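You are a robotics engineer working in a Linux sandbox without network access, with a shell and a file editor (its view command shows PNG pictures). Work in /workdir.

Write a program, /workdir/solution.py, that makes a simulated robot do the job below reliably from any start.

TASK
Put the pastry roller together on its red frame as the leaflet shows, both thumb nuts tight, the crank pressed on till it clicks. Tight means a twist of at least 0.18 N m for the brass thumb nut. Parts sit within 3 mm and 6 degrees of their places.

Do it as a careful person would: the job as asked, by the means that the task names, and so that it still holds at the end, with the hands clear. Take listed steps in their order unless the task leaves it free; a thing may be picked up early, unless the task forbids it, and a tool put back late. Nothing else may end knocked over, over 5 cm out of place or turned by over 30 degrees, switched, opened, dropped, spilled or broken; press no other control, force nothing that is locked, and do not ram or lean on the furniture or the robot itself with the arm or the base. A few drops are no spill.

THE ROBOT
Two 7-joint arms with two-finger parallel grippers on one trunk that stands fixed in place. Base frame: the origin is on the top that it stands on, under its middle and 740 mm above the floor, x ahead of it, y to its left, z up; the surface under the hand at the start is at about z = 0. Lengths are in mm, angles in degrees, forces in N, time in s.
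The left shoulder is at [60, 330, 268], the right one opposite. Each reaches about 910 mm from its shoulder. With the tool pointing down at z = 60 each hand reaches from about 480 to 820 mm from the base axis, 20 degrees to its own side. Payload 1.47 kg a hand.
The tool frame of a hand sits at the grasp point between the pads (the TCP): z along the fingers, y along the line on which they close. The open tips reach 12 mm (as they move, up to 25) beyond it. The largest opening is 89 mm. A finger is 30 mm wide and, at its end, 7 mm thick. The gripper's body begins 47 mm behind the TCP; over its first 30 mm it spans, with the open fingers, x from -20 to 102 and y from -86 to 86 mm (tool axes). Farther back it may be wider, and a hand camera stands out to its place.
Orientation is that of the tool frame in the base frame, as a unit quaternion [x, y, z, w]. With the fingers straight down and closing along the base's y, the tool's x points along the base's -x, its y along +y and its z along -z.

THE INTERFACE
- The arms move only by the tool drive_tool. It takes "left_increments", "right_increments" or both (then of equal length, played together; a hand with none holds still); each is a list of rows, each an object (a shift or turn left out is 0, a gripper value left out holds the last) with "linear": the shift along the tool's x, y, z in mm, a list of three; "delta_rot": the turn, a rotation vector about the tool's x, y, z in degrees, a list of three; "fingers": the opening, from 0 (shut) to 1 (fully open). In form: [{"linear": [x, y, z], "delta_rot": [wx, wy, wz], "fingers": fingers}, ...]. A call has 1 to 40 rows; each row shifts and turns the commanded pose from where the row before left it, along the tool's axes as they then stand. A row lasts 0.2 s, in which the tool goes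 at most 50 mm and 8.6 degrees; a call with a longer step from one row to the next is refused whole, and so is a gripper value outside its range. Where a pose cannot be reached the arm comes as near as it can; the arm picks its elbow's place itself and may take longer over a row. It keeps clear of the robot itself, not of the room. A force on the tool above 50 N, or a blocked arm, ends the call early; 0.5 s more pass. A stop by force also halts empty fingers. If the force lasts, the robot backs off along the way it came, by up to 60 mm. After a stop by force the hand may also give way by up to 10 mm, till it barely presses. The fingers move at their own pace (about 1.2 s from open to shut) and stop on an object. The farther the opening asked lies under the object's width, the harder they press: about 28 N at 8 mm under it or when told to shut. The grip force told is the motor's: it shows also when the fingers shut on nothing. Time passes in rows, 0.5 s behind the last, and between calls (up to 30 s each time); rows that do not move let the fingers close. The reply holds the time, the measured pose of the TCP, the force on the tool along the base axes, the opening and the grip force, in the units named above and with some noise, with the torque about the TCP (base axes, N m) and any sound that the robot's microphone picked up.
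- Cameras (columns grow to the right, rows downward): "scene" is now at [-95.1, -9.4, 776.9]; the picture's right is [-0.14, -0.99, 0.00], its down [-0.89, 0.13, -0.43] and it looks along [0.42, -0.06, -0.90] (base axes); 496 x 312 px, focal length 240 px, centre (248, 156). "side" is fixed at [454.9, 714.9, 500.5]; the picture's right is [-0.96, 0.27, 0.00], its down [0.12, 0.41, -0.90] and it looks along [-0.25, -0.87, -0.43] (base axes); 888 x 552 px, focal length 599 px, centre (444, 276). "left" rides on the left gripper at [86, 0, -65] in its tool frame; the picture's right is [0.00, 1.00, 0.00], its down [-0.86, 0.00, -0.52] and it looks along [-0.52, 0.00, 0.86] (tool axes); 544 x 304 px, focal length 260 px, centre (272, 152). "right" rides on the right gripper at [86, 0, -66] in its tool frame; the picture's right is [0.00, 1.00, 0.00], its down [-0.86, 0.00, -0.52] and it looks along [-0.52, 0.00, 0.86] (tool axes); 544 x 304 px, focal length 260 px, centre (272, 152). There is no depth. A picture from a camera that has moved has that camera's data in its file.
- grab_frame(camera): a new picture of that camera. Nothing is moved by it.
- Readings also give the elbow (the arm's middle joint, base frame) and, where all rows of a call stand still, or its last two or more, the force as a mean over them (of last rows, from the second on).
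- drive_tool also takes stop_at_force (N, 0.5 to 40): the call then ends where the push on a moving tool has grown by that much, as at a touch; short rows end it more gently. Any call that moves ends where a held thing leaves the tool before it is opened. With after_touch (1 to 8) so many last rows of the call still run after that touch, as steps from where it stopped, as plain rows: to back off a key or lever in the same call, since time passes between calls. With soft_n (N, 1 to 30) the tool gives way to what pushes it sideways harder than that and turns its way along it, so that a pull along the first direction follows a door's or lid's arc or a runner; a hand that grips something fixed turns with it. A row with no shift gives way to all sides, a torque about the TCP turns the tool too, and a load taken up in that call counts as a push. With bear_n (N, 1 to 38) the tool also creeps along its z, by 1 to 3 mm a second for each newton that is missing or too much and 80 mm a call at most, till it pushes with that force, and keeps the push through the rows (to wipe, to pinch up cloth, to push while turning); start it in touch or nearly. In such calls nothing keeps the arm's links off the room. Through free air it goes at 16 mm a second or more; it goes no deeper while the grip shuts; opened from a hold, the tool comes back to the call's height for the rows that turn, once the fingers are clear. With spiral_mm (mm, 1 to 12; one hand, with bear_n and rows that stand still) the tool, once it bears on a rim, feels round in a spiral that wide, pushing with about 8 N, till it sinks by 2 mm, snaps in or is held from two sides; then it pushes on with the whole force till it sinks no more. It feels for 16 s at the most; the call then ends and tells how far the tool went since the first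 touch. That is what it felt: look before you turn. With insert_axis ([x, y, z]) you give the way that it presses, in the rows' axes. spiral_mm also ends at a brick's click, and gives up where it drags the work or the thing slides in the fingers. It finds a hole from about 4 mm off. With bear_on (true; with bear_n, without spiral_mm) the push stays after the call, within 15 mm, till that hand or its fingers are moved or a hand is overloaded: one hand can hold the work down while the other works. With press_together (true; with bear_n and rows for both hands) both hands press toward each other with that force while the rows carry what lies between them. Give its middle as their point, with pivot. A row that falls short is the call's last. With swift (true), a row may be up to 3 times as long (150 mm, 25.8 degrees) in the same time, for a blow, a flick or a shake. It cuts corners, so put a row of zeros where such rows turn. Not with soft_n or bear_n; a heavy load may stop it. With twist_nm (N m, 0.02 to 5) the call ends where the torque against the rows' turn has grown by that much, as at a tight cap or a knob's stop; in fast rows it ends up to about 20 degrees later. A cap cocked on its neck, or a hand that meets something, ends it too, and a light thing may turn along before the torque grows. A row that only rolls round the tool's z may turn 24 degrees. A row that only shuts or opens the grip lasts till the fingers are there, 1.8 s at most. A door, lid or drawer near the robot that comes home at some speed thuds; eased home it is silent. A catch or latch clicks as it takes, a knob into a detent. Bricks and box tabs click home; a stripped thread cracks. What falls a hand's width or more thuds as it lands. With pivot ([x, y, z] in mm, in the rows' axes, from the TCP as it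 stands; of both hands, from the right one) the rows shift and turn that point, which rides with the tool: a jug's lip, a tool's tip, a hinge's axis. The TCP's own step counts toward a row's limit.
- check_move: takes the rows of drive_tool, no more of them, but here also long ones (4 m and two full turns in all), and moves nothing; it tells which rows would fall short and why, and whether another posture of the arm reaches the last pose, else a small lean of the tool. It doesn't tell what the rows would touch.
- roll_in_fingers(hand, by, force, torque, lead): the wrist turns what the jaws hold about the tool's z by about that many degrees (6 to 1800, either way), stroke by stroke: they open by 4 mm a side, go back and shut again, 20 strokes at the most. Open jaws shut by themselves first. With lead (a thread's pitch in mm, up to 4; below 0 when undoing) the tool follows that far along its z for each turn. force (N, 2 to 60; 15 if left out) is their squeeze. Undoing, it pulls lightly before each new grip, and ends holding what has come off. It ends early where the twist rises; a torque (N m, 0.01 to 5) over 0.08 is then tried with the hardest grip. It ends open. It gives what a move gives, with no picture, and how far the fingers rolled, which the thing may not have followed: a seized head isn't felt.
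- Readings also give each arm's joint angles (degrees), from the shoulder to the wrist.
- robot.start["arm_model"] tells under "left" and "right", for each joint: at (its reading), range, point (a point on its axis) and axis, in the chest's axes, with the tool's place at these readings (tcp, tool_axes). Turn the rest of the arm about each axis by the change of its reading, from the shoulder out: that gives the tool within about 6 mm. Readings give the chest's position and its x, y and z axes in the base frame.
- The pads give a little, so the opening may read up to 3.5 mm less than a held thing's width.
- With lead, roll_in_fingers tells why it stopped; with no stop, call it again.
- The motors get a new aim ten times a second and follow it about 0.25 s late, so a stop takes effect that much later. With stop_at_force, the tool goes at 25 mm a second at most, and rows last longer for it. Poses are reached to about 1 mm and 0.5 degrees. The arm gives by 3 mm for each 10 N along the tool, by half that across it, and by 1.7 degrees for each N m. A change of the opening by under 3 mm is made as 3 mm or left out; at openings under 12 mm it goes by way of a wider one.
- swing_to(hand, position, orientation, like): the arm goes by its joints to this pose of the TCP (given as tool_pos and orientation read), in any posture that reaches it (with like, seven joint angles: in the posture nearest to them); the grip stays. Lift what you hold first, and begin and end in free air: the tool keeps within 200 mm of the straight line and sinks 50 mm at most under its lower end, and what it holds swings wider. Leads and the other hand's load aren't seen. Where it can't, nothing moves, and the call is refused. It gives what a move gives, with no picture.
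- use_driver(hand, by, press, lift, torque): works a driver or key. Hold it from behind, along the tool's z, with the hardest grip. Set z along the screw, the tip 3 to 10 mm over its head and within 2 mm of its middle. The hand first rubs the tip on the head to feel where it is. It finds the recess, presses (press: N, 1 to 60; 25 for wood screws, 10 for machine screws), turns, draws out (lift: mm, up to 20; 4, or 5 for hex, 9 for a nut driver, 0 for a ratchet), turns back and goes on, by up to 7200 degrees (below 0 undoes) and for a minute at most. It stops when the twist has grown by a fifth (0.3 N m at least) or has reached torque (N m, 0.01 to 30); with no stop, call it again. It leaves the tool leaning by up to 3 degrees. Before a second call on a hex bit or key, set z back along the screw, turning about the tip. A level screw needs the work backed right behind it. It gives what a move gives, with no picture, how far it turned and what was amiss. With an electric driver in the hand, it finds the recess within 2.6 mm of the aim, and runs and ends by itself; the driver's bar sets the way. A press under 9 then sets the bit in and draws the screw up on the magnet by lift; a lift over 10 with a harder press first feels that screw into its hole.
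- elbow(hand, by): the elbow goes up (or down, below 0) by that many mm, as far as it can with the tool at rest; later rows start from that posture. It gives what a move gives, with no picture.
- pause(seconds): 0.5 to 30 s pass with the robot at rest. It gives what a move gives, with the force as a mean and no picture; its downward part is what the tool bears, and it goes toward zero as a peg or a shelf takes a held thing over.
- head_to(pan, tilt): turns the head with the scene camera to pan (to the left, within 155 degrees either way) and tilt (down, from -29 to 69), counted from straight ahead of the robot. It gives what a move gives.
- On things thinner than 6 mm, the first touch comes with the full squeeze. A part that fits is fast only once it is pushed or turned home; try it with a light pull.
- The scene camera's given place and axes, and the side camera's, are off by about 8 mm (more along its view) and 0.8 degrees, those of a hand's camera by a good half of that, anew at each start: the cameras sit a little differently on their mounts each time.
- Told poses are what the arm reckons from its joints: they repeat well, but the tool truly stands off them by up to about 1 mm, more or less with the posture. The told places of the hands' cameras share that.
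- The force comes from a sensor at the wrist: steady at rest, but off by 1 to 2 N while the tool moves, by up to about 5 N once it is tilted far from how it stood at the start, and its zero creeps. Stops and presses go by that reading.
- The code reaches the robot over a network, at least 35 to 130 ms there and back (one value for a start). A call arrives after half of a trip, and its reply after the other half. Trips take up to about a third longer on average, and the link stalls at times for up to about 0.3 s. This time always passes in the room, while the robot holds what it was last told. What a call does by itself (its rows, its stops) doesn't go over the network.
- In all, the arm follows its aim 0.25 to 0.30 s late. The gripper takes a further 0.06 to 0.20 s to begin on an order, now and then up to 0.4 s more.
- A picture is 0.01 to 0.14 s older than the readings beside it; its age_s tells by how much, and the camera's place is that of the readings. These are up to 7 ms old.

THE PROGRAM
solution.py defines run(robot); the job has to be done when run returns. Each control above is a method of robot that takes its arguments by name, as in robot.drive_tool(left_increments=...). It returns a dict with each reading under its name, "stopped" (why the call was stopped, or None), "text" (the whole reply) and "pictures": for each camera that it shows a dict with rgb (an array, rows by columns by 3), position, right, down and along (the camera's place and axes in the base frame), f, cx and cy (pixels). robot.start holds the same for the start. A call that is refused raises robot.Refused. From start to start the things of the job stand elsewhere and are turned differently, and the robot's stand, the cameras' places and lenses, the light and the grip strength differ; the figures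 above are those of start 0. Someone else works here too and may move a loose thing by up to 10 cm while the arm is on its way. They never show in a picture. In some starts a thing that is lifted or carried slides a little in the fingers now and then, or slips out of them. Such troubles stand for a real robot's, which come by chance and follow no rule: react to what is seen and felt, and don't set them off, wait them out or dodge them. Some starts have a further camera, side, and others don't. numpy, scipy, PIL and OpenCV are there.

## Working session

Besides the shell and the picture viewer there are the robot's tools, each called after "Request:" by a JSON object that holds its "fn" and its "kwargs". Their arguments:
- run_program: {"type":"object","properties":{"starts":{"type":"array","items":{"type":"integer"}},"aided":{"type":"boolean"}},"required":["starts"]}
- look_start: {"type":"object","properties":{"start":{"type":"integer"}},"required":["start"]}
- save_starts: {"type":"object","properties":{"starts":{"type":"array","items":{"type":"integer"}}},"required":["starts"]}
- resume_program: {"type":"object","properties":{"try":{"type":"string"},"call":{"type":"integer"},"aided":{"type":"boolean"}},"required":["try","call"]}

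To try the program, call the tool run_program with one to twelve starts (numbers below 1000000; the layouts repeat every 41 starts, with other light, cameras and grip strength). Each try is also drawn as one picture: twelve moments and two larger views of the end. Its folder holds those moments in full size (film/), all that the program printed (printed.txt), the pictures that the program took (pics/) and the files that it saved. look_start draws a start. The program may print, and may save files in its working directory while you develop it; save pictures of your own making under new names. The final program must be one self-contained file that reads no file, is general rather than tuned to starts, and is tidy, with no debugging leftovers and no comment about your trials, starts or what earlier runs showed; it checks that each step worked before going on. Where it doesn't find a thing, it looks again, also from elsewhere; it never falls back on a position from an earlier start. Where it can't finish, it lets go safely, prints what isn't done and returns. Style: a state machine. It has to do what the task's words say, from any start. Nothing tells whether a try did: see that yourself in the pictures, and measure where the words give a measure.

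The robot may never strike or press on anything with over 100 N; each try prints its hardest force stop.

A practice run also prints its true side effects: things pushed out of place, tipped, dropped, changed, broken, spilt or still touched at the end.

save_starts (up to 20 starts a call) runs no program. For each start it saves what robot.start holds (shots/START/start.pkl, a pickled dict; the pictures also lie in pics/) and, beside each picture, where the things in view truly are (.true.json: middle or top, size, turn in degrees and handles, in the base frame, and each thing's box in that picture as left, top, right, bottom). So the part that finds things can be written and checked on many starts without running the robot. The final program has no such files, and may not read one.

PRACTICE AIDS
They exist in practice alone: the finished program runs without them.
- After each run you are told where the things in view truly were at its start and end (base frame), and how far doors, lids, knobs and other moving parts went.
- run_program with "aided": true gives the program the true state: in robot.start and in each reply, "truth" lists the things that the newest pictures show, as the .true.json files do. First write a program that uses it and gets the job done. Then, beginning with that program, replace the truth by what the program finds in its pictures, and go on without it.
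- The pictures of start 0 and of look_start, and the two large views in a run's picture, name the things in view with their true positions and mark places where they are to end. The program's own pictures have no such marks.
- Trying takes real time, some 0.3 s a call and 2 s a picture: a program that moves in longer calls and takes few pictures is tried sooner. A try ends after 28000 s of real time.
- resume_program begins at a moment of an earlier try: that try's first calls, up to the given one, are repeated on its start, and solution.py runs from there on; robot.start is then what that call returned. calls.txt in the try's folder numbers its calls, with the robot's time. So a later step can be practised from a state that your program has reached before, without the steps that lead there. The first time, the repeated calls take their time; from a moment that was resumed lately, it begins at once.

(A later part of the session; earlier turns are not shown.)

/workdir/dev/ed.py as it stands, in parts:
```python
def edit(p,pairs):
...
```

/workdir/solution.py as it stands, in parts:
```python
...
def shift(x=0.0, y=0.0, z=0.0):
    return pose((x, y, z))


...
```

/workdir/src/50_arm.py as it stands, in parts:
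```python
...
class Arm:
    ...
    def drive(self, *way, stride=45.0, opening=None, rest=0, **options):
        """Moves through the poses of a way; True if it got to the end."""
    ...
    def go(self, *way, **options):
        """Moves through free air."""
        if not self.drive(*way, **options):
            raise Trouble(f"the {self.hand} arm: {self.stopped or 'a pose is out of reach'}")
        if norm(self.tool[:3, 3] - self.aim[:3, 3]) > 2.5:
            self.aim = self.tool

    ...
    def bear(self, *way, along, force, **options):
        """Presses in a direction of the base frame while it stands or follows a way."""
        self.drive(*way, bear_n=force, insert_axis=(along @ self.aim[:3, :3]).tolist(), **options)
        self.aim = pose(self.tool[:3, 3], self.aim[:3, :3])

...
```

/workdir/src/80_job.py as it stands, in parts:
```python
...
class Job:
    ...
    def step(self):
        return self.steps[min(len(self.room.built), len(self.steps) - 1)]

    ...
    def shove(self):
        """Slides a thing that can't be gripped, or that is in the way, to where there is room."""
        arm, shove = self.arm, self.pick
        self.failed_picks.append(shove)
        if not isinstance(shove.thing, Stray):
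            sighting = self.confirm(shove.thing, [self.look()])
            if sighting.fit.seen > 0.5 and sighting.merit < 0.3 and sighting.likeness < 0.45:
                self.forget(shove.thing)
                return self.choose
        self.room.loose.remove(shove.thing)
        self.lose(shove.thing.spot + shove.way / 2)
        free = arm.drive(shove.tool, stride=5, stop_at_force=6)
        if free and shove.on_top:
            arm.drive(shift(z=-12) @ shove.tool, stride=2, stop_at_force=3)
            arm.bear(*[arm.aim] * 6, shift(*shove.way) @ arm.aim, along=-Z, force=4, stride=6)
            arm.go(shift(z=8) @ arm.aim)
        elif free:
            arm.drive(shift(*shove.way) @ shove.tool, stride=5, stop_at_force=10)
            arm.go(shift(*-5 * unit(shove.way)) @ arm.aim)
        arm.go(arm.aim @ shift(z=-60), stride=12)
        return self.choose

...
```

```bash
cd /workdir && sed -n 95,175p src/50_arm.py && sed -n 525,540p src/80_job.py
```

```text
        """Notes the readings of a reply."""
        def reading(name):
            return np.array(reply[f"{self.hand}_{name}"], float)

        self.tool = pose(reading("tool_pos"), Rotation.from_quat(reading("orientation")).as_matrix())
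        self.force, self.torque = reading("contact_force"), reading("ft_torque")  #dev
        self.joints = reading("joint angles")
        self.opening, self.squeeze = float(reading("grip_width")), float(reading("grip_force"))
        self.stopped, self.text = reply["stopped"], reply["text"]
        self.short = f"{self.hand} hand out of reach" in self.text
        self.heard_click = any("snap" in line or "click" in line for line in self.text.splitlines() if "heard" in line)

    def holds(self, width):
        return self.opening > width - min(4, width / 2)

    def call(self, control, **arguments):
        """Runs a control that decides by itself where the tool ends."""
        self.take(getattr(self.robot, control)(hand=self.hand, **arguments))
        self.aim = self.tool

    def rows(self, way, stride, swing=8.4):
        """The rows that lead from the commanded pose through the poses of a way."""
        rows, at = [], self.aim
        for goal in way:
            step, turn = goal[:3, 3] - at[:3, 3], turn_of(inverse(at) @ goal)
            count = max(1, math.ceil(norm(step) / stride), math.ceil(norm(turn) / swing))
            for k in range(count):
                axes = (at @ spin(turn * k / count))[:3, :3]
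                rows.append({"linear": (step @ axes / count).tolist(), "delta_rot": (turn / count).tolist()})
            at = goal
        return rows

    def drive(self, *way, stride=45.0, opening=None, rest=0, **options):
        """Moves through the poses of a way; True if it got to the end."""
        rows = self.rows(way, stride) + [{} for _ in range(rest)]
        if opening is not None:
            rows[0]["fingers"] = min(opening / FULL_OPENING, 1.0)
        for first in range(0, len(rows), 40):
            self.take(self.robot.drive_tool(**{f"{self.hand}_increments": rows[first:first + 40]}, **options))
            if self.stopped or self.short:
                self.aim = self.tool
                return False
        self.aim = way[-1] if way else self.aim
        return True

    def go(self, *way, **options):
        """Moves through free air."""
        if not self.drive(*way, **options):
            raise Trouble(f"the {self.hand} arm: {self.stopped or 'a pose is out of reach'}")
        if norm(self.tool[:3, 3] - self.aim[:3, 3]) > 2.5:
            self.aim = self.tool

    def reaches(self, *way):
        """Asks the robot whether it can follow a way."""
        rows = self.rows(way if len(way) < 30 else [way[0], *way[1:-4:2], *way[-4:]], 400.0, 90.0)
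        return "fall short" not in self.robot.check_move(**{f"{self.hand}_increments": rows[:40]})["text"]

    def grip(self, opening):
        self.drive(opening=opening, rest=1)

    def step_to(self, goal, **options):
        """Moves to a pose nearby, allowing for a part of what the tool stands off its aim."""
        return self.drive(shift(*0.3 * (self.aim - self.tool)[:3, 3]) @ goal, rest=2, **options)

    def bear(self, *way, along, force, **options):
        """Presses in a direction of the base frame while it stands or follows a way."""
        self.drive(*way, bear_n=force, insert_axis=(along @ self.aim[:3, :3]).tolist(), **options)
        self.aim = pose(self.tool[:3, 3], self.aim[:3, :3])

    def arc(self, start, goal):
        """A way between two poses that turns the joints evenly; the start lies near the tool."""
        joints, _ = self.kinematics.best(goal)
        if joints is None:
            raise Trouble(f"the {self.hand} arm has no posture for a pose")
        first, last = self.kinematics.tool(self.joints), self.kinematics.tool(joints)
        count = 1 + int(max(norm(goal[:3, 3] - start[:3, 3]) / 42, norm(turn_of(inverse(first) @ goal)) / 8,
                            abs(joints[6] - self.joints[6]) / 8))
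        way = []
        for share in np.arange(1, count) / count:
            between = self.kinematics.tool(self.joints + share * (joints - self.joints))
            between[:3, 3] += (1 - share) * (start - first)[:3, 3] + share * (goal - last)[:3, 3]
            ahead = end <= distance < self.shortfall() - 1
            if ahead and not self.arm.step_to(self.goal(distance), stride=stride, stop_at_force=6):
                log("sink", self.shortfall(), (self.arm.tool - self.goal(self.shortfall()))[:2, 3], self.arm.force, self.arm.torque)  #dev
                return False
        return True

    def push(self, force, **options):
        """Presses the part toward its place."""
        self.arm.bear(along=-self.target[:3, :3] @ self.step.back, force=force, rest=8, **options)

    def feel(self, force=5):
        """Feels round for the holes; True if the part went on."""
        arm, before = self.arm, self.shortfall()
        jam = arm.tool[:3, 3]  #dev
        self.push(force, spiral_mm=4)
        self.target = shift(*(arm.tool - self.goal(self.shortfall()))[:3, 3]) @ self.target
```

```bash
cd /workdir && cat > /tmp/e1.py <<'EOF'
exec(open('/workdir/dev/ed.py').read())
edit('80_job.py',[("""            arm.bear(*[arm.aim] * 6, shift(*shove.way) @ arm.aim, along=-Z, force=4, stride=6)
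""","""            arm.go(shift(z=-1.3) @ arm.aim, rest=1)
            arm.drive(shift(*shove.way) @ arm.aim, stride=5, stop_at_force=10)
"""),
("""        self.arm.bear(along=-self.target[:3, :3] @ self.step.back, force=force, rest=8, **options)
""","""        self.arm.bear(-self.target[:3, :3] @ self.step.back, force, **options)
""")])
edit('50_arm.py',[("""    def bear(self, *way, along, force, **options):
        \"\"\"Presses in a direction of the base frame while it stands or follows a way.\"\"\"
        self.drive(*way, bear_n=force, insert_axis=(along @ self.aim[:3, :3]).tolist(), **options)
""","""    def bear(self, along, force, **options):
        \"\"\"Presses in a direction of the base frame.\"\"\"
        self.drive(rest=8, bear_n=force, insert_axis=(along @ self.aim[:3, :3]).tolist(), **options)
""")])
EOF
python3 /tmp/e1.py && python3 dev/build.py final && python3 dev/lint.py; grep -n "bear(" solution.py; wc solution.py; grep -n "log(\|#dev\|truth" solution.py | head; rm -rf dev/src_048; cp -r src dev/src_048; cp solution.py dev/final_048.py; diff dev/final_043.py solution.py | head -300
```

```text
unused attrs {'contrast', 'offsets'}
undefined set()
2231 lines
955:    def bear(self, along, force, **options):
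2052:        self.arm.bear(-self.target[:3, :3] @ self.step.back, force, **options)
  2231  13435 111690 solution.py
505:        red, green, blue = np.log(cv2.GaussianBlur(self.rgb.astype(np.float32), (0, 0), 0.7) + 8).transpose(2, 0, 1)
272c272
< NOTCH_Z, SHAFT_RADIUS, ROLLER_RADIUS = 20.3, 4.5, 18.0
---
> NOTCH_Z, SHAFT_RADIUS, ROLLER_RADIUS, ROLLER_PLAY = 20.3, 4.5, 18.0, 2.4
421a422
> ROLLERS = (DRIVE_ROLLER, TOP_ROLLER)
953a955,959
>     def bear(self, along, force, **options):
>         """Presses in a direction of the base frame."""
>         self.drive(rest=8, bear_n=force, insert_axis=(along @ self.aim[:3, :3]).tolist(), **options)
>         self.aim = pose(self.tool[:3, 3], self.aim[:3, :3])
> 
997c1003,1004
<                + [upright(0, 0, (0, 110), 50), Rod((0, 0, 100), (-50, 0, 450), 30)])
---
>                + [upright(0, 0, (0, 46), 46), upright(0, 0, (40, 95), 40), Box((-100, 74), (-27, 27), (90, 113)),
>                   Rod((0, 0, 100), (-50, 0, 450), 30)])
1065c1072
<         near = distances_to(self.bare) < 45
---
>         near, like_trunk = distances_to(self.bare) < 45, kind.marks[0][0] in ("dark", "pale")
1069c1076
<                     & (norm(spots - (-30, 0, 0)) > 90))
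---
>                     & (norm(spots - (-30, 0, 0)) > (90 if like_trunk else 70)))
1404c1411
<     """A push with shut fingers, from a pose of their tips and by a level shift."""
---
>     """A level shift of a thing by shut fingers, which push it from behind or bear on its top."""
1406,1408c1413,1416
<     def __init__(self, arm, thing, tips, way, cost):
<         super().__init__(arm, thing, np.eye(4), Grip(inverse(thing.place) @ tips, 0), 0, cost, direct=False)
<         self.way = way
---
>     def __init__(self, arm, thing, tool, way, cost, on_top=False):
>         tips = inverse(thing.place) @ tool @ shift(z=tip_reach(0))
>         super().__init__(arm, thing, np.eye(4), Grip(tips, 0), 0, cost, direct=False)
>         self.way, self.on_top = way, on_top
1447a1456,1473
> def dragging_poses(obstacles, arm, thing):
>     """The easiest poses of a shut hand just over a thing's top: at its middle and where it has most room."""
>     points = carry(thing.place, thing.kind.cloud)
>     top = points[points[:, 2] > points[:, 2].max() - 1.5]
>     roomy = top[np.argmax([norm(obstacles.points - point).min() for point in top])]
>     corners = np.array(list(itertools.product((-15, 15), (-7.5, 7.5), [tip_reach(0)])))
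>     leans = [0 * Z] + [lean * spin(Z * slope)[:3, 0] for lean in (20, 35, 50) for slope in range(0, 360, 30)]
>     for aim in (thing.spot, roomy + 0.3 * (thing.spot - roomy)):
>         spot, found = top[np.argmin(norm(top - aim))], []
>         for lean, yaw in itertools.product(leans, range(0, 360, 30)):
>             turn = spin(lean) @ spin(Z * yaw) @ FINGERS_DOWN
>             tips = carry(turn, corners)
>             tool = shift(*spot + 4 * Z - tips[tips[:, 2] < tips[:, 2].min() + 1].mean(0)) @ turn
>             if np.sum(tips[:, 2] < tips[:, 2].min() + 1) > 1:
>                 found.append((obstacles.cost(arm, shift(z=-4) @ tool, 0) + norm(lean) / 12, tool))
>         yield from (option for option in sorted(found, key=first_of)[:4] if option[0] < HOPELESS)
> 
> 
1449c1475
<     """The ways to push a thing clear of what hems it in."""
---
>     """The ways to push or drag a thing clear of what hems it in."""
1455,1456c1481,1486
<             yield Shove(arm, thing, tool @ shift(z=tip_reach(0)), way + 5 * unit(way),
<                         toil + cost + (height > heights[0]))
---
>             yield Shove(arm, thing, tool, way + 5 * unit(way), toil + cost + (height > heights[0]))
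>     for arm in arms if ways and thing.kind not in ROLLERS else ():
>         for (cost, tool), (toil, way) in itertools.product(dragging_poses(obstacles, arm, thing), ways):
>             onward = max(obstacles.cost(arm, shift(*way * share - 4 * Z) @ tool, 0) for share in (0.15, 0.4, 0.7, 1))
>             if onward < HOPELESS:
>                 yield Shove(arm, thing, tool, way, toil + max(cost, onward) + DETOUR, on_top=True)
1879c1909,1915
<         if arm.drive(shove.tool, stride=5, stop_at_force=6):
---
>         free = arm.drive(shove.tool, stride=5, stop_at_force=6)
>         if free and shove.on_top:
>             arm.drive(shift(z=-12) @ shove.tool, stride=2, stop_at_force=3)
>             arm.go(shift(z=-1.3) @ arm.aim, rest=1)
>             arm.drive(shift(*shove.way) @ arm.aim, stride=5, stop_at_force=10)
>             arm.go(shift(z=8) @ arm.aim)
>         elif free:
2016,2019c2052
<         arm = self.arm
<         axis = -self.step.back @ (inverse(self.target) @ arm.aim)[:3, :3]
<         arm.drive(rest=8, bear_n=force, insert_axis=axis.tolist(), **options)
<         arm.aim = pose(arm.tool[:3, 3], arm.aim[:3, :3])
---
>         self.arm.bear(-self.target[:3, :3] @ self.step.back, force, **options)
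2041,2043c2074,2077
<         """Lowers the part over its posts or into its notches."""
<         self.work_on(self.step.release or -1.5, self.step.release + 2)
<         if self.step.kind in (DRIVE_ROLLER, TOP_ROLLER) and self.arm.holds(self.pick.grip.width):
---
>         """Lowers the part over its posts or into its notches; the fingers must not open while they lie on a roller."""
>         release = self.step.release
>         self.work_on(release or -1.5, release + 2)
>         if self.step.kind in ROLLERS and self.arm.holds(self.pick.grip.width):
2044a2079,2080
>         if release and (self.arm.stopped or self.shortfall() < release - 0.7):
>             self.arm.go(shift(z=3) @ self.arm.aim, stride=3, rest=1)
2050c2086
<         arm, axis, ends = self.arm, self.target[:3, 1], []
---
>         arm, axis, middles = self.arm, self.room.frame[:3, 1], []
2054,2056c2090,2092
<             if not arm.drive(shift(*side * 8 * axis) @ start, stride=1, stop_at_force=5):
<                 ends.append((arm.tool - start)[:3, 3] @ axis)
<         middle = shift(*axis * (np.mean(ends) if len(ends) == 2 else 0)) @ start
---
>             if not arm.drive(shift(*side * 12 * axis) @ start, stride=1, stop_at_force=5):
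>                 middles.append((arm.tool - start)[:3, 3] @ axis - side * ROLLER_PLAY)
>         middle = shift(*axis * np.mean(middles or [0])) @ start
2124,2128c2160,2162
<     def regrip(self):
<         """Takes hold of a part that has stayed on its way, to go on with it."""
<         self.setbacks += 2
<         self.last_seen = self.stuck.spot
<         for pick in sorted(direct_picks(self.room, self.both, self.step, self.stuck), key=lambda option: option.cost):
---
>     def take_hold(self, step, thing):
>         """Grips the part of a step where it is on the frame; False if no hand can."""
>         for pick in sorted(direct_picks(self.room, self.both, step, thing), key=lambda option: option.cost):
2135,2136c2169,2181
<                 self.hold, self.target, self.last_seen = inverse(pick.grip.tool), self.room.frame, None
<                 return self.put_on
---
>                 return True
>         return False
> 
>     def regrip(self):
>         """Goes on with a part that has stayed on its way, or centres the roller on whose end a spacer may lie."""
>         self.setbacks += 2
>         self.last_seen = self.stuck.spot
>         if self.take_hold(self.step, self.stuck):
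>             self.hold, self.target, self.last_seen = inverse(self.pick.grip.tool), self.room.frame, None
>             return self.put_on
>         below = next(step for step in self.steps if step.kind is DRIVE_ROLLER)
>         if self.step.kind is SPACER and self.take_hold(below, Thing(below.kind, self.room.frame @ below.place)):
>             return self.centre
2153,2154c2198,2199
<         if arm.aim[2, 3] < 260:
<             arm.drive(away, stride=5, stop_at_force=25)
---
>         if arm.aim[2, 3] < 260 and not arm.drive(away, stride=5, stop_at_force=25) and arm.short:
>             arm.drive(arm.aim @ LEAD_IN, stride=5, stop_at_force=25)
```

Request:
{"fn": "run_program", "kwargs": {"starts": [200,201,202,203,204,205,206,207,208,209,210,211]}}

```text
start 200: the program ran to its end; ended at 1295 s after 593 calls; force stops 0; side effects: none; picture: runs/048_start200/film.png
truly, at the start (base frame, mm): bearing block middle [161.0, -215.0, 15.0], turned 117.0 degrees; bearing block middle [240.0, 155.0, 15.0], turned 27.0 degrees; roller spacer middle [71.0, 110.0, 5.0], turned -114.0 degrees; bearing block middle [213.0, 57.0, 15.0], turned -14.0 degrees; bearing block middle [302.0, 205.0, 15.0], turned 38.0 degrees; roller spacer middle [138.0, 20.0, 5.0], turned 109.0 degrees; wooden drive roller middle [310.0, -252.0, 18.0], turned -93.0 degrees; white top roller middle [319.0, -341.0, 18.0], turned -80.0 degrees; roller bridge middle [500.0, 174.0, 12.0], turned 149.0 degrees; feed chute middle [37.0, -191.0, 9.0], turned -2.0 degrees; brass thumb nut middle [184.0, 131.0, 9.0], turned -124.0 degrees; brass thumb nut middle [300.0, 28.0, 9.0], turned 168.0 degrees; roller crank middle [353.0, -444.0, 10.0], turned -12.0 degrees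; pastry roller leaflet middle [549.0, -121.0, 133.0], turned -90.0 degrees
truly, at the end (base frame, mm): bearing block middle [290.0, -180.0, 109.0], turned -90.0 degrees; bearing block middle [290.0, -180.0, 70.0], turned -90.0 degrees; roller spacer middle [290.0, -40.0, 89.0], turned 90.0 degrees; bearing block middle [291.0, -40.0, 70.0], turned -90.0 degrees; bearing block middle [290.0, -40.0, 109.0], turned 90.0 degrees; roller spacer middle [290.0, -180.0, 89.0], turned -90.0 degrees; wooden drive roller middle [291.0, -118.0, 79.0], turned 180.0 degrees; white top roller middle [290.0, -110.0, 118.0], turned 0.0 degrees; roller bridge middle [289.0, -110.0, 136.0], turned 90.0 degrees; feed chute middle [234.0, -111.0, 102.0], turned -90.0 degrees; brass thumb nut middle [270.0, -40.0, 157.0], turned -121.0 degrees; brass thumb nut middle [310.0, -180.0, 157.0], turned -37.0 degrees; roller crank middle [289.0, -226.0, 54.0], turned 180.0 degrees; stamp spring middle [340.0, 562.0, 11.0], turned -90.0 degrees; blue tiffin lid middle [275.0, -738.0, 14.0], turned 0.0 degrees; green stamp button middle [400.0, 562.0, 10.0], turned -90.0 degrees
chute: the fingers did not close on it

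start 201: the program ran to its end; ended at 1088 s after 552 calls; force stops 0; side effects: none; picture: runs/048_start201/film.png
truly, at the start (base frame, mm): bearing block middle [477.0, 24.0, 15.0], turned -12.0 degrees; bearing block middle [192.0, -381.0, 15.0], turned 61.0 degrees; bearing block middle [446.0, -162.0, 15.0], turned -141.0 degrees; bearing block middle [407.0, -34.0, 15.0], turned -176.0 degrees; roller spacer middle [426.0, -232.0, 5.0], turned 170.0 degrees; wooden drive roller middle [378.0, -399.0, 18.0], turned -79.0 degrees; white top roller middle [381.0, -481.0, 18.0], turned -83.0 degrees; roller bridge middle [209.0, -127.0, 12.0], turned -105.0 degrees; feed chute middle [140.0, -531.0, 9.0], turned -156.0 degrees; brass thumb nut middle [318.0, -67.0, 9.0], turned 75.0 degrees; brass thumb nut middle [293.0, 17.0, 9.0], turned 33.0 degrees; roller crank middle [403.0, -583.0, 10.0], turned 2.0 degrees; pink tiffin tier middle [325.0, -760.0, 15.0], turned 0.0 degrees; pastry roller leaflet middle [607.0, -268.0, 133.0], turned -88.0 degrees
truly, at the end (base frame, mm): bearing block middle [341.0, -330.0, 70.0], turned -90.0 degrees; bearing block middle [340.0, -330.0, 109.0], turned 90.0 degrees; roller spacer middle [340.0, -190.0, 89.0], turned -90.0 degrees; bearing block middle [340.0, -189.0, 70.0], turned -90.0 degrees; bearing block middle [340.0, -190.0, 109.0], turned 90.0 degrees; roller spacer middle [340.0, -330.0, 89.0], turned -90.0 degrees; wooden drive roller middle [340.0, -268.0, 79.0], turned 180.0 degrees; white top roller middle [341.0, -259.0, 118.0], turned 0.0 degrees; roller bridge middle [340.0, -261.0, 136.0], turned 90.0 degrees; feed chute middle [284.0, -260.0, 102.0], turned -90.0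 degrees; brass thumb nut middle [320.0, -190.0, 157.0], turned -100.0 degrees; brass thumb nut middle [360.0, -330.0, 157.0], turned -104.0 degrees; roller crank middle [338.0, -376.0, 54.0], turned 180.0 degrees; pink tiffin tier middle [325.0, -760.0, 15.0], turned 0.0 degrees; stamp spring middle [390.0, 340.0, 11.0], turned -90.0 degrees; green stamp plunger middle [280.0, 510.0, 34.0], turned -78.0 degrees
white roller: the right arm: stopped in row 6 (right hand): the held thing left the tool; the commanded pose is now the measured one
white roller: it slipped out of the fingers

start 202: the program ran to its end; ended at 1147 s after 557 calls; force stops 0; side effects: none; picture: runs/048_start202/film.png
truly, at the start (base frame, mm): bearing block middle [199.0, -286.0, 15.0], turned 145.0 degrees; bearing block middle [252.0, -19.0, 15.0], turned 132.0 degrees; roller spacer middle [270.0, -105.0, 5.0], turned 23.0 degrees; bearing block middle [430.0, -221.0, 15.0], turned 47.0 degrees; bearing block middle [136.0, -188.0, 15.0], turned 58.0 degrees; roller spacer middle [417.0, 51.0, 5.0], turned -36.0 degrees; wooden drive roller middle [411.0, -426.0, 18.0], turned -79.0 degrees; white top roller middle [427.0, -505.0, 18.0], turned -91.0 degrees; roller bridge middle [455.0, -90.0, 12.0], turned -88.0 degrees; feed chute middle [154.0, -475.0, 9.0], turned 8.0 degrees; brass thumb nut middle [165.0, -99.0, 9.0], turned 109.0 degrees; brass thumb nut middle [122.0, -13.0, 9.0], turned -102.0 degrees; roller crank middle [387.0, -581.0, 10.0], turned 9.0 degrees; yellow stamp shell middle [360.0, 170.0, 17.0], turned -90.0 degrees; orange stamp shell middle [280.0, 170.0, 17.0], turned -82.0 degrees; green stamp shell middle [440.0, 170.0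, 17.0], turned -100.0 degrees
truly, at the end (base frame, mm): bearing block middle [339.0, -330.0, 109.0], turned 90.0 degrees; bearing block middle [341.0, -190.0, 70.0], turned 90.0 degrees; roller spacer middle [340.0, -330.0, 89.0], turned -90.0 degrees; bearing block middle [340.0, -330.0, 70.0], turned 90.0 degrees; bearing block middle [339.0, -190.0, 109.0], turned 90.0 degrees; roller spacer middle [340.0, -190.0, 89.0], turned -90.0 degrees; wooden drive roller middle [341.0, -268.0, 79.0], turned 180.0 degrees; white top roller middle [339.0, -260.0, 118.0], turned 0.0 degrees; roller bridge middle [340.0, -260.0, 136.0], turned 90.0 degrees; feed chute middle [284.0, -260.0, 102.0], turned 90.0 degrees; brass thumb nut middle [320.0, -190.0, 157.0], turned -3.0 degrees; brass thumb nut middle [360.0, -330.0, 157.0], turned -179.0 degrees; roller crank middle [338.0, -376.0, 54.0], turned 180.0 degrees; pink tiffin tier middle [325.0, -760.0, 15.0], turned 0.0 degrees; stamp spring middle [390.0, 412.0, 11.0], turned -90.0 degrees; stamp spring middle [390.0, 340.0, 11.0], turned -90.0 degrees

start 203: the program ran to its end; ended at 970 s after 448 calls; force stops 0; side effects: none; picture: runs/048_start203/film.png
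truly, at the start (base frame, mm): bearing block middle [396.0, 140.0, 15.0], turned -11.0 degrees; bearing block middle [345.0, 39.0, 15.0], turned -37.0 degrees; roller spacer middle [173.0, -5.0, 5.0], turned 11.0 degrees; bearing block middle [430.0, 20.0, 15.0], turned 143.0 degrees; bearing block middle [454.0, -45.0, 15.0], turned 106.0 degrees; roller spacer middle [189.0, 88.0, 5.0], turned 117.0 degrees; wooden drive roller middle [394.0, -279.0, 18.0], turned -92.0 degrees; white top roller middle [355.0, -346.0, 18.0], turned -85.0 degrees; roller bridge middle [285.0, 216.0, 12.0], turned -176.0 degrees; feed chute middle [168.0, -96.0, 9.0], turned 15.0 degrees; brass thumb nut middle [479.0, -107.0, 9.0], turned -103.0 degrees; brass thumb nut middle [262.0, 92.0, 9.0], turned -42.0 degrees; roller crank middle [392.0, -424.0, 10.0], turned 7.0 degrees; pastry roller leaflet middle [622.0, -70.0, 133.0], turned -90.0 degrees
truly, at the end (base frame, mm): bearing block middle [340.0, -180.0, 109.0], turned -90.0 degrees; bearing block middle [340.0, -40.0, 109.0], turned -90.0 degrees; roller spacer middle [339.0, -180.0, 89.0], turned -90.0 degrees; bearing block middle [339.0, -180.0, 70.0], turned 90.0 degrees; bearing block middle [340.0, -39.0, 70.0], turned 90.0 degrees; roller spacer middle [340.0, -39.0, 89.0], turned 90.0 degrees; wooden drive roller middle [340.0, -117.0, 79.0], turned 180.0 degrees; white top roller middle [340.0, -110.0, 118.0], turned 0.0 degrees; roller bridge middle [340.0, -110.0, 136.0], turned 90.0 degrees; feed chute middle [285.0, -111.0, 102.0], turned -90.0 degrees; brass thumb nut middle [320.0, -40.0, 157.0], turned 73.0 degrees; brass thumb nut middle [360.0, -180.0, 157.0], turned 175.0 degrees; roller crank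 middle [338.0, -226.0, 54.0], turned 180.0 degrees; blue tiffin lid middle [325.0, -738.0, 14.0], turned 0.0 degrees; stamp spring middle [390.0, 562.0, 11.0], turned -90.0 degrees; pink tiffin tier middle [325.0, -610.0, 15.0], turned 0.0 degrees

start 204: the program ran to its end; ended at 1008 s after 499 calls; force stops 0; side effects: none; picture: runs/048_start204/film.png
truly, at the start (base frame, mm): bearing block middle [149.0, -220.0, 15.0], turned -45.0 degrees; bearing block middle [314.0, -66.0, 15.0], turned 36.0 degrees; roller spacer middle [263.0, 51.0, 5.0], turned -50.0 degrees; bearing block middle [228.0, -118.0, 15.0], turned 72.0 degrees; bearing block middle [225.0, -271.0, 15.0], turned -172.0 degrees; roller spacer middle [325.0, 0.0, 5.0], turned -90.0 degrees; wooden drive roller middle [388.0, -396.0, 18.0], turned -90.0 degrees; white top roller middle [425.0, -477.0, 18.0], turned -92.0 degrees; roller bridge middle [412.0, -22.0, 12.0], turned 100.0 degrees; feed chute middle [135.0, -485.0, 9.0], turned 122.0 degrees; brass thumb nut middle [454.0, -266.0, 9.0], turned 111.0 degrees; brass thumb nut middle [441.0, 104.0, 9.0], turned 154.0 degrees; roller crank middle [304.0, -559.0, 10.0], turned -27.0 degrees; pink tiffin tier middle [325.0, -760.0, 15.0], turned 0.0 degrees; pastry roller leaflet middle [619.0, -260.0, 133.0], turned -90.0 degrees; yellow stamp shell middle [360.0, 170.0, 17.0], turned -90.0 degrees
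truly, at the end (base frame, mm): bearing block middle [340.0, -190.0, 109.0], turned -90.0 degrees; bearing block middle [340.0, -190.0, 70.0], turned 90.0 degrees; roller spacer middle [341.0, -190.0, 89.0], turned -90.0 degrees; bearing block middle [340.0, -330.0, 70.0], turned 90.0 degrees; bearing block middle [340.0, -330.0, 109.0], turned -90.0 degrees; roller spacer middle [340.0, -330.0, 89.0], turned 90.0 degrees; wooden drive roller middle [340.0, -267.0, 79.0], turned -180.0 degrees; white top roller middle [341.0, -260.0, 118.0], turned 0.0 degrees; roller bridge middle [340.0, -260.0, 136.0], turned -90.0 degrees; feed chute middle [284.0, -260.0, 102.0], turned -90.0 degrees; brass thumb nut middle [320.0, -190.0, 157.0], turned 8.0 degrees; brass thumb nut middle [360.0, -330.0, 157.0], turned 81.0 degrees; roller crank middle [338.0, -376.0, 54.0], turned -180.0 degrees; pink tiffin tier middle [325.0, -760.0, 15.0], turned 0.0 degrees; stamp spring middle [390.0, 340.0, 11.0], turned -90.0 degrees; green stamp plunger middle [280.0, 510.0, 34.0], turned -78.0 degrees

start 205: the program ran to its end; ended at 1956 s after 2653 calls; force stops 0; side effects: none; picture: runs/048_start205/film.png
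truly, at the start (base frame, mm): bearing block middle [266.0, 285.0, 15.0], turned 63.0 degrees; bearing block middle [434.0, 80.0, 15.0], turned -17.0 degrees; roller spacer middle [401.0, -126.0, 5.0], turned 155.0 degrees; bearing block middle [150.0, -175.0, 15.0], turned 127.0 degrees; bearing block middle [165.0, 166.0, 15.0], turned 44.0 degrees; roller spacer middle [146.0, -51.0, 5.0], turned -49.0 degrees; wooden drive roller middle [320.0, -207.0, 18.0], turned -79.0 degrees; white top roller middle [362.0, -294.0, 18.0], turned -82.0 degrees; roller bridge middle [314.0, 134.0, 12.0], turned -176.0 degrees; feed chute middle [161.0, -287.0, 9.0], turned -87.0 degrees; brass thumb nut middle [94.0, 30.0, 9.0], turned -5.0 degrees; brass thumb nut middle [394.0, 12.0, 9.0], turned 163.0 degrees; roller crank middle [370.0, -380.0, 10.0], turned 15.0 degrees; pastry roller leaflet middle [568.0, -67.0, 133.0], turned -90.0 degrees; pink tiffin tier middle [275.0, -560.0, 15.0], turned 0.0 degrees; blue tiffin lid middle [275.0, -688.0, 14.0], turned 0.0 degrees
truly, at the end (base frame, mm): bearing block middle [291.0, -130.0, 70.0], turned 90.0 degrees; bearing block middle [290.0, 10.0, 70.0], turned 90.0 degrees; roller spacer middle [290.0, 10.0, 89.0], turned -90.0 degrees; bearing block middle [291.0, -130.0, 109.0], turned 90.0 degrees; bearing block middle [290.0, 10.0, 109.0], turned -90.0 degrees; roller spacer middle [290.0, -130.0, 90.0], turned 90.0 degrees; wooden drive roller middle [291.0, -69.0, 80.0], turned -180.0 degrees; white top roller middle [291.0, -60.0, 118.0], turned 0.0 degrees; roller bridge middle [290.0, -60.0, 136.0], turned -90.0 degrees; feed chute middle [161.0, -287.0, 9.0], turned -87.0 degrees; brass thumb nut middle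 [136.0, 320.0, 9.0], turned 140.0 degrees; brass thumb nut middle [270.0, 10.0, 157.0], turned -65.0 degrees; roller crank middle [370.0, -380.0, 10.0], turned 15.0 degrees; stamp spring middle [340.0, 612.0, 11.0], turned -90.0 degrees; stamp spring middle [340.0, 540.0, 11.0], turned -90.0 degrees; blue tiffin lid middle [275.0, -688.0, 14.0], turned 0.0 degrees
right thumb nut: the left arm: stopped in row 9 (left hand): the held thing left the tool; the commanded pose is now the measured one
right thumb nut: it slipped out of the fingers
right thumb nut: the left arm: stopped in row 1 (left hand): the held thing left the tool; the commanded pose is now the measured one
right thumb nut: it slipped out of the fingers
right thumb nut: no hand can get at it
right thumb nut: no hand can get at it
right thumb nut: no hand can get at it
right thumb nut: no hand can get at it
right thumb nut: it is not to be found
right thumb nut: no hand can get at it
right thumb nut: no hand can get at it
right thumb nut: no hand can get at it
Not done: right thumb nut
Not done: chute
Not done: crank

start 206: the program ran to its end; ended at 1113 s after 540 calls; force stops 0; side effects: none; picture: runs/048_start206/film.png
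truly, at the start (base frame, mm): bearing block middle [204.0, 18.0, 15.0], turned 146.0 degrees; bearing block middle [301.0, 177.0, 15.0], turned 15.0 degrees; roller spacer middle [458.0, -81.0, 5.0], turned 179.0 degrees; bearing block middle [88.0, 213.0, 15.0], turned -140.0 degrees; bearing block middle [171.0, 204.0, 15.0], turned 123.0 degrees; roller spacer middle [236.0, 303.0, 5.0], turned -79.0 degrees; wooden drive roller middle [285.0, -159.0, 18.0], turned -89.0 degrees; white top roller middle [380.0, -233.0, 18.0], turned -93.0 degrees; roller bridge middle [439.0, 80.0, 12.0], turned -76.0 degrees; feed chute middle [194.0, -274.0, 9.0], turned 92.0 degrees; brass thumb nut middle [379.0, 341.0, 9.0], turned 140.0 degrees; brass thumb nut middle [511.0, 288.0, 9.0], turned 18.0 degrees; roller crank middle [417.0, -314.0, 10.0], turned -14.0 degrees; pastry roller leaflet middle [607.0, -11.0, 133.0], turned -91.0 degrees
truly, at the end (base frame, mm): bearing block middle [340.0, 61.0, 70.0], turned 90.0 degrees; bearing block middle [340.0, -81.0, 70.0], turned -90.0 degrees; roller spacer middle [340.0, 60.0, 89.0], turned -90.0 degrees; bearing block middle [340.0, -81.0, 109.0], turned 90.0 degrees; bearing block middle [340.0, 61.0, 109.0], turned -90.0 degrees; roller spacer middle [340.0, -81.0, 89.0], turned 90.0 degrees; wooden drive roller middle [340.0, -18.0, 79.0], turned -180.0 degrees; white top roller middle [340.0, -10.0, 118.0], turned 0.0 degrees; roller bridge middle [341.0, -10.0, 136.0], turned -90.0 degrees; feed chute middle [284.0, -10.0, 102.0], turned 90.0 degrees; brass thumb nut middle [360.0, -80.0, 157.0], turned 45.0 degrees; brass thumb nut middle [320.0, 60.0, 157.0], turned -19.0 degrees; roller crank middle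 [338.0, -126.0, 54.0], turned -180.0 degrees; stamp spring middle [390.0, 590.0, 11.0], turned -90.0 degrees; blue tiffin lid middle [325.0, -638.0, 14.0], turned 0.0 degrees; stamp spring middle [390.0, 662.0, 11.0], turned -90.0 degrees

start 207: the program ran to its end; ended at 1081 s after 535 calls; force stops 0; side effects: none; picture: runs/048_start207/film.png
truly, at the start (base frame, mm): bearing block middle [154.0, -195.0, 15.0], turned -41.0 degrees; bearing block middle [160.0, -102.0, 15.0], turned -127.0 degrees; roller spacer middle [466.0, -312.0, 5.0], turned 62.0 degrees; bearing block middle [205.0, -423.0, 15.0], turned -19.0 degrees; bearing block middle [181.0, 69.0, 15.0], turned -90.0 degrees; roller spacer middle [294.0, -84.0, 5.0], turned -16.0 degrees; wooden drive roller middle [361.0, -410.0, 18.0], turned -95.0 degrees; white top roller middle [358.0, -485.0, 18.0], turned -93.0 degrees; roller bridge middle [406.0, -71.0, 12.0], turned 139.0 degrees; feed chute middle [154.0, -530.0, 9.0], turned -99.0 degrees; brass thumb nut middle [159.0, -260.0, 9.0], turned -121.0 degrees; brass thumb nut middle [543.0, 75.0, 9.0], turned -157.0 degrees; roller crank middle [415.0, -575.0, 10.0], turned -15.0 degrees; green stamp shell middle [440.0, 170.0, 17.0], turned -100.0 degrees; pastry roller leaflet middle [622.0, -263.0, 133.0], turned -91.0 degrees; yellow stamp shell middle [360.0, 170.0, 17.0], turned -90.0 degrees
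truly, at the end (base frame, mm): bearing block middle [339.0, -190.0, 109.0], turned -90.0 degrees; bearing block middle [340.0, -330.0, 70.0], turned -90.0 degrees; roller spacer middle [340.0, -330.0, 89.0], turned -90.0 degrees; bearing block middle [341.0, -330.0, 109.0], turned 90.0 degrees; bearing block middle [339.0, -190.0, 70.0], turned 90.0 degrees; roller spacer middle [339.0, -190.0, 89.0], turned -90.0 degrees; wooden drive roller middle [340.0, -268.0, 79.0], turned -180.0 degrees; white top roller middle [340.0, -260.0, 118.0], turned 1.0 degrees; roller bridge middle [340.0, -260.0, 136.0], turned -90.0 degrees; feed chute middle [285.0, -260.0, 102.0], turned 90.0 degrees; brass thumb nut middle [360.0, -330.0, 157.0], turned 19.0 degrees; brass thumb nut middle [320.0, -190.0, 157.0], turned -124.0 degrees; roller crank middle [339.0, -376.0, 54.0], turned -180.0 degrees; pink tiffin tier middle [325.0, -760.0, 15.0], turned 0.0 degrees; stamp spring middle [390.0, 412.0, 11.0], turned -90.0 degrees; green stamp plunger middle [280.0, 510.0, 34.0], turned -78.0 degrees

start 208: the program ran to its end; ended at 1119 s after 553 calls; force stops 0; side effects: none; picture: runs/048_start208/film.png
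truly, at the start (base frame, mm): bearing block middle [249.0, -205.0, 15.0], turned 116.0 degrees; bearing block middle [352.0, -115.0, 15.0], turned 89.0 degrees; roller spacer middle [188.0, -415.0, 5.0], turned 85.0 degrees; bearing block middle [219.0, -43.0, 15.0], turned 63.0 degrees; bearing block middle [433.0, -294.0, 15.0], turned -115.0 degrees; roller spacer middle [138.0, -249.0, 5.0], turned -178.0 degrees; wooden drive roller middle [335.0, -510.0, 18.0], turned -79.0 degrees; white top roller middle [407.0, -596.0, 18.0], turned -96.0 degrees; roller bridge middle [466.0, -176.0, 12.0], turned -90.0 degrees; feed chute middle [97.0, -622.0, 9.0], turned 54.0 degrees; brass thumb nut middle [561.0, -95.0, 9.0], turned 106.0 degrees; brass thumb nut middle [289.0, -148.0, 9.0], turned 26.0 degrees; roller crank middle [335.0, -693.0, 10.0], turned 2.0 degrees; yellow stamp shell middle [360.0, 70.0, 17.0], turned -90.0 degrees; green stamp shell middle [440.0, 70.0, 17.0], turned -100.0 degrees; orange stamp shell middle [280.0, 70.0, 17.0], turned -82.0 degrees
truly, at the end (base frame, mm): bearing block middle [340.0, -430.0, 109.0], turned 90.0 degrees; bearing block middle [341.0, -290.0, 70.0], turned 90.0 degrees; roller spacer middle [341.0, -290.0, 89.0], turned 90.0 degrees; bearing block middle [341.0, -430.0, 70.0], turned 90.0 degrees; bearing block middle [340.0, -290.0, 109.0], turned -90.0 degrees; roller spacer middle [340.0, -430.0, 89.0], turned 90.0 degrees; wooden drive roller middle [341.0, -367.0, 79.0], turned -180.0 degrees; white top roller middle [340.0, -360.0, 118.0], turned -180.0 degrees; roller bridge middle [340.0, -359.0, 136.0], turned 90.0 degrees; feed chute middle [285.0, -360.0, 102.0], turned -90.0 degrees;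 brass thumb nut middle [360.0, -430.0, 157.0], turned -99.0 degrees; brass thumb nut middle [320.0, -290.0, 157.0], turned -64.0 degrees; roller crank middle [339.0, -476.0, 54.0], turned -180.0 degrees; stamp spring middle [390.0, 312.0, 11.0], turned -90.0 degrees; green stamp plunger middle [280.0, 410.0, 34.0], turned -78.0 degrees; stamp spring middle [390.0, 240.0, 11.0], turned -90.0 degrees
left thumb nut: the right arm: stopped in row 4 (right hand): the held thing left the tool; the commanded pose is now the measured one
left thumb nut: it slipped out of the fingers

start 209: the program ran to its end; ended at 1340 s after 648 calls; force stops 0; side effects: none; picture: runs/048_start209/film.png
truly, at the start (base frame, mm): bearing block middle [172.0, -44.0, 15.0], turned -1.0 degrees; bearing block middle [194.0, -128.0, 15.0], turned -112.0 degrees; roller spacer middle [457.0, 123.0, 5.0], turned 55.0 degrees; bearing block middle [440.0, 28.0, 15.0], turned -137.0 degrees; bearing block middle [163.0, 43.0, 15.0], turned -143.0 degrees; roller spacer middle [469.0, -58.0, 5.0], turned 49.0 degrees; wooden drive roller middle [346.0, -194.0, 18.0], turned -87.0 degrees; white top roller middle [400.0, -283.0, 18.0], turned -86.0 degrees; roller bridge middle [141.0, 193.0, 12.0], turned -106.0 degrees; feed chute middle [228.0, -330.0, 9.0], turned 20.0 degrees; brass thumb nut middle [280.0, 180.0, 9.0], turned -97.0 degrees; brass thumb nut middle [259.0, 274.0, 9.0], turned -45.0 degrees; roller crank middle [455.0, -373.0, 10.0], turned 14.0 degrees; pastry roller leaflet middle [623.0, -39.0, 133.0], turned -91.0 degrees; pink tiffin tier middle [325.0, -560.0, 15.0], turned 0.0 degrees; blue tiffin lid middle [325.0, -688.0, 14.0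], turned 0.0 degrees
truly, at the end (base frame, mm): bearing block middle [339.0, 10.0, 109.0], turned 90.0 degrees; roller spacer middle [340.0, -130.0, 89.0], turned 90.0 degrees; bearing block middle [340.0, 10.0, 70.0], turned 90.0 degrees; bearing block middle [341.0, -130.0, 70.0], turned -90.0 degrees; roller spacer middle [340.0, 10.0, 89.0], turned -90.0 degrees; wooden drive roller middle [341.0, -68.0, 79.0], turned -180.0 degrees; white top roller middle [339.0, -59.0, 118.0], turned 0.0 degrees; roller bridge middle [341.0, -60.0, 136.0], turned -90.0 degrees; feed chute middle [284.0, -60.0, 102.0], turned 90.0 degrees; brass thumb nut middle [320.0, 10.0, 157.0], turned -97.0 degrees; brass thumb nut middle [360.0, -130.0, 157.0], turned 145.0 degrees; roller crank middle [338.0, -176.0, 54.0], turned -180.0 degrees; blue tiffin lid middle [325.0, -688.0, 14.0], turned 0.0 degrees; stamp spring middle [390.0, 612.0, 11.0], turned -90.0 degrees; stamp spring middle [390.0, 540.0, 11.0], turned -90.0 degrees; green stamp plunger middle [280.0, 710.0, 34.0], turned -78.0 degrees
lower right bearing block: the right arm: stopped in row 6 (right hand): the held thing left the tool; the commanded pose is now the measured one
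lower right bearing block: it slipped out of the fingers
lower right bearing block: the right arm: stopped in row 4 (right hand): the held thing left the tool; the commanded pose is now the measured one
lower right bearing block: it slipped out of the fingers
bridge: the left arm: stopped in row 6 (left hand): the held thing left the tool; the commanded pose is now the measured one
bridge: it slipped out of the fingers

start 210: the program ran to its end; ended at 1208 s after 580 calls; force stops 0; side effects: none; picture: runs/048_start210/film.png
truly, at the start (base frame, mm): bearing block middle [173.0, -123.0, 15.0], turned 128.0 degrees; bearing block middle [208.0, 153.0, 15.0], turned -69.0 degrees; roller spacer middle [174.0, 64.0, 5.0], turned -120.0 degrees; bearing block middle [433.0, -113.0, 15.0], turned 160.0 degrees; bearing block middle [380.0, 147.0, 15.0], turned -58.0 degrees; roller spacer middle [386.0, 71.0, 5.0], turned 2.0 degrees; wooden drive roller middle [374.0, -266.0, 18.0], turned -85.0 degrees; white top roller middle [354.0, -338.0, 18.0], turned -81.0 degrees; roller bridge middle [484.0, 151.0, 12.0], turned -91.0 degrees; feed chute middle [518.0, -500.0, 9.0], turned -75.0 degrees; brass thumb nut middle [416.0, -27.0, 9.0], turned -163.0 degrees; brass thumb nut middle [210.0, -61.0, 9.0], turned 155.0 degrees; roller crank middle [323.0, -423.0, 10.0], turned 3.0 degrees; pastry roller leaflet middle [618.0, -161.0, 133.0], turned -89.0 degrees; pink tiffin tier middle [325.0, -610.0, 15.0], turned 0.0 degrees
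truly, at the end (base frame, mm): bearing block middle [340.0, -180.0, 109.0], turned 90.0 degrees; bearing block middle [341.0, -40.0, 109.0], turned -90.0 degrees; roller spacer middle [340.0, -180.0, 89.0], turned -90.0 degrees; bearing block middle [340.0, -40.0, 70.0], turned 90.0 degrees; bearing block middle [340.0, -181.0, 70.0], turned -90.0 degrees; roller spacer middle [340.0, -40.0, 89.0], turned -89.0 degrees; wooden drive roller middle [340.0, -118.0, 79.0], turned 180.0 degrees; white top roller middle [341.0, -110.0, 118.0], turned 0.0 degrees; roller bridge middle [340.0, -110.0, 136.0], turned -90.0 degrees; feed chute middle [285.0, -111.0, 102.0], turned 90.0 degrees; brass thumb nut middle [360.0, -180.0, 157.0], turned 51.0 degrees; brass thumb nut middle [320.0, -40.0, 157.0], turned 60.0 degrees; roller crank middle [338.0, -226.0, 54.0], turned 180.0 degrees; blue tiffin lid middle [325.0, -738.0, 14.0], turned 0.0 degrees; pink tiffin tier middle [325.0, -610.0, 15.0], turned 0.0 degrees; green stamp plunger middle [280.0, 660.0, 34.0], turned -78.0 degrees
right thumb nut: the right arm: stopped in row 4 (right hand): the held thing left the tool; the commanded pose is now the measured one
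right thumb nut: it slipped out of the fingers

start 211: the program ran to its end; ended at 1115 s after 537 calls; force stops 0; side effects: none; picture: runs/048_start211/film.png
truly, at the start (base frame, mm): bearing block middle [183.0, -203.0, 15.0], turned 65.0 degrees; bearing block middle [395.0, 217.0, 15.0], turned 14.0 degrees; roller spacer middle [418.0, 4.0, 5.0], turned 17.0 degrees; bearing block middle [153.0, 130.0, 15.0], turned -166.0 degrees; bearing block middle [219.0, 80.0, 15.0], turned -117.0 degrees; roller spacer middle [488.0, -2.0, 5.0], turned 174.0 degrees; wooden drive roller middle [377.0, -210.0, 18.0], turned -90.0 degrees; white top roller middle [358.0, -293.0, 18.0], turned -74.0 degrees; roller bridge middle [468.0, 243.0, 12.0], turned -97.0 degrees; feed chute middle [146.0, -99.0, 9.0], turned 100.0 degrees; brass thumb nut middle [208.0, 214.0, 9.0], turned -162.0 degrees; brass thumb nut middle [233.0, 140.0, 9.0], turned -130.0 degrees; roller crank middle [319.0, -392.0, 10.0], turned 15.0 degrees; pastry roller leaflet middle [622.0, -71.0, 133.0], turned -89.0 degrees; pink tiffin tier middle [325.0, -560.0, 15.0], turned 0.0 degrees; blue tiffin lid middle [325.0, -688.0, 14.0], turned 0.0 degrees
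truly, at the end (base frame, mm): bearing block middle [340.0, -131.0, 109.0], turned 90.0 degrees; bearing block middle [340.0, 11.0, 70.0], turned -90.0 degrees; roller spacer middle [340.0, -130.0, 89.0], turned -90.0 degrees; bearing block middle [340.0, 10.0, 109.0], turned -90.0 degrees; bearing block middle [341.0, -130.0, 70.0], turned -90.0 degrees; roller spacer middle [340.0, 10.0, 89.0], turned 90.0 degrees; wooden drive roller middle [340.0, -67.0, 79.0], turned -180.0 degrees; white top roller middle [340.0, -60.0, 118.0], turned 0.0 degrees; roller bridge middle [340.0, -60.0, 136.0], turned -90.0 degrees; feed chute middle [285.0, -61.0, 102.0], turned 90.0 degrees; brass thumb nut middle [360.0, -130.0, 157.0], turned 100.0 degrees; brass thumb nut middle [320.0, 10.0, 157.0], turned -152.0 degrees; roller crank middle [339.0, -176.0, 54.0], turned -180.0 degrees; blue tiffin lid middle [325.0, -688.0, 14.0], turned 0.0 degrees; stamp spring middle [390.0, 612.0, 11.0], turned -90.0 degrees; stamp spring middle [390.0, 540.0, 11.0], turned -90.0 degrees
```

```bash
cd /workdir && cmp solution.py dev/final_048.py && echo same && ls runs/048_start205 && for s in 200 201 202 203 204 205 206 207 208 209 210 211; do echo "== $s"; cat runs/048_start$s/printed.txt | cut -c1-150 | tail -5; grep -c . runs/048_start$s/calls.txt; done; tail -30 runs/048_start211/calls.txt | cut -c1-260
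```

```text
same
calls.txt
film
film.png
pics
printed.txt
solution.py
== 200
chute: the fingers did not close on it
593
== 201
white roller: the right arm: stopped in row 6 (right hand): the held thing left the tool; the commanded pose is now the measured one
white roller: it slipped out of the fingers
552
== 202
557
== 203
448
== 204
499
== 205
right thumb nut: no hand can get at it
right thumb nut: no hand can get at it
Not done: right thumb nut
Not done: chute
Not done: crank
2653
== 206
540
== 207
535
== 208
left thumb nut: the right arm: stopped in row 4 (right hand): the held thing left the tool; the commanded pose is now the measured one
left thumb nut: it slipped out of the fingers
553
== 209
lower right bearing block: it slipped out of the fingers
lower right bearing block: the right arm: stopped in row 4 (right hand): the held thing left the tool; the commanded pose is now the measured one
lower right bearing block: it slipped out of the fingers
bridge: the left arm: stopped in row 6 (left hand): the held thing left the tool; the commanded pose is now the measured one
bridge: it slipped out of the fingers
648
== 210
right thumb nut: the right arm: stopped in row 4 (right hand): the held thing left the tool; the commanded pose is now the measured one
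right thumb nut: it slipped out of the fingers
580
== 211
537
508 1071.6 s grab_frame
509 1073.1 s drive_tool
510 1073.2 s grab_frame
511 1075.8 s drive_tool
512 1077.4 s drive_tool
513 1078.8 s drive_tool
514 1079.8 s drive_tool
515 1079.9 s grab_frame
516 1081.0 s drive_tool
517 1082.4 s drive_tool
518 1082.6 s grab_frame
519 1082.9 s check_move
520 1086.3 s drive_tool
521 1086.4 s grab_frame
522 1088.9 s drive_tool
523 1089.0 s grab_frame
524 1090.8 s drive_tool
525 1092.2 s drive_tool
526 1094.2 s drive_tool
527 1096.5 s drive_tool
528 1098.7 s drive_tool
529 1100.9 s drive_tool
530 1103.3 s drive_tool
531 1104.1 s drive_tool
532 1105.8 s drive_tool
533 1107.2 s drive_tool
534 1107.3 s grab_frame
535 1107.5 s check_move
536 1110.5 s drive_tool
537 1114.7 s drive_tool
```

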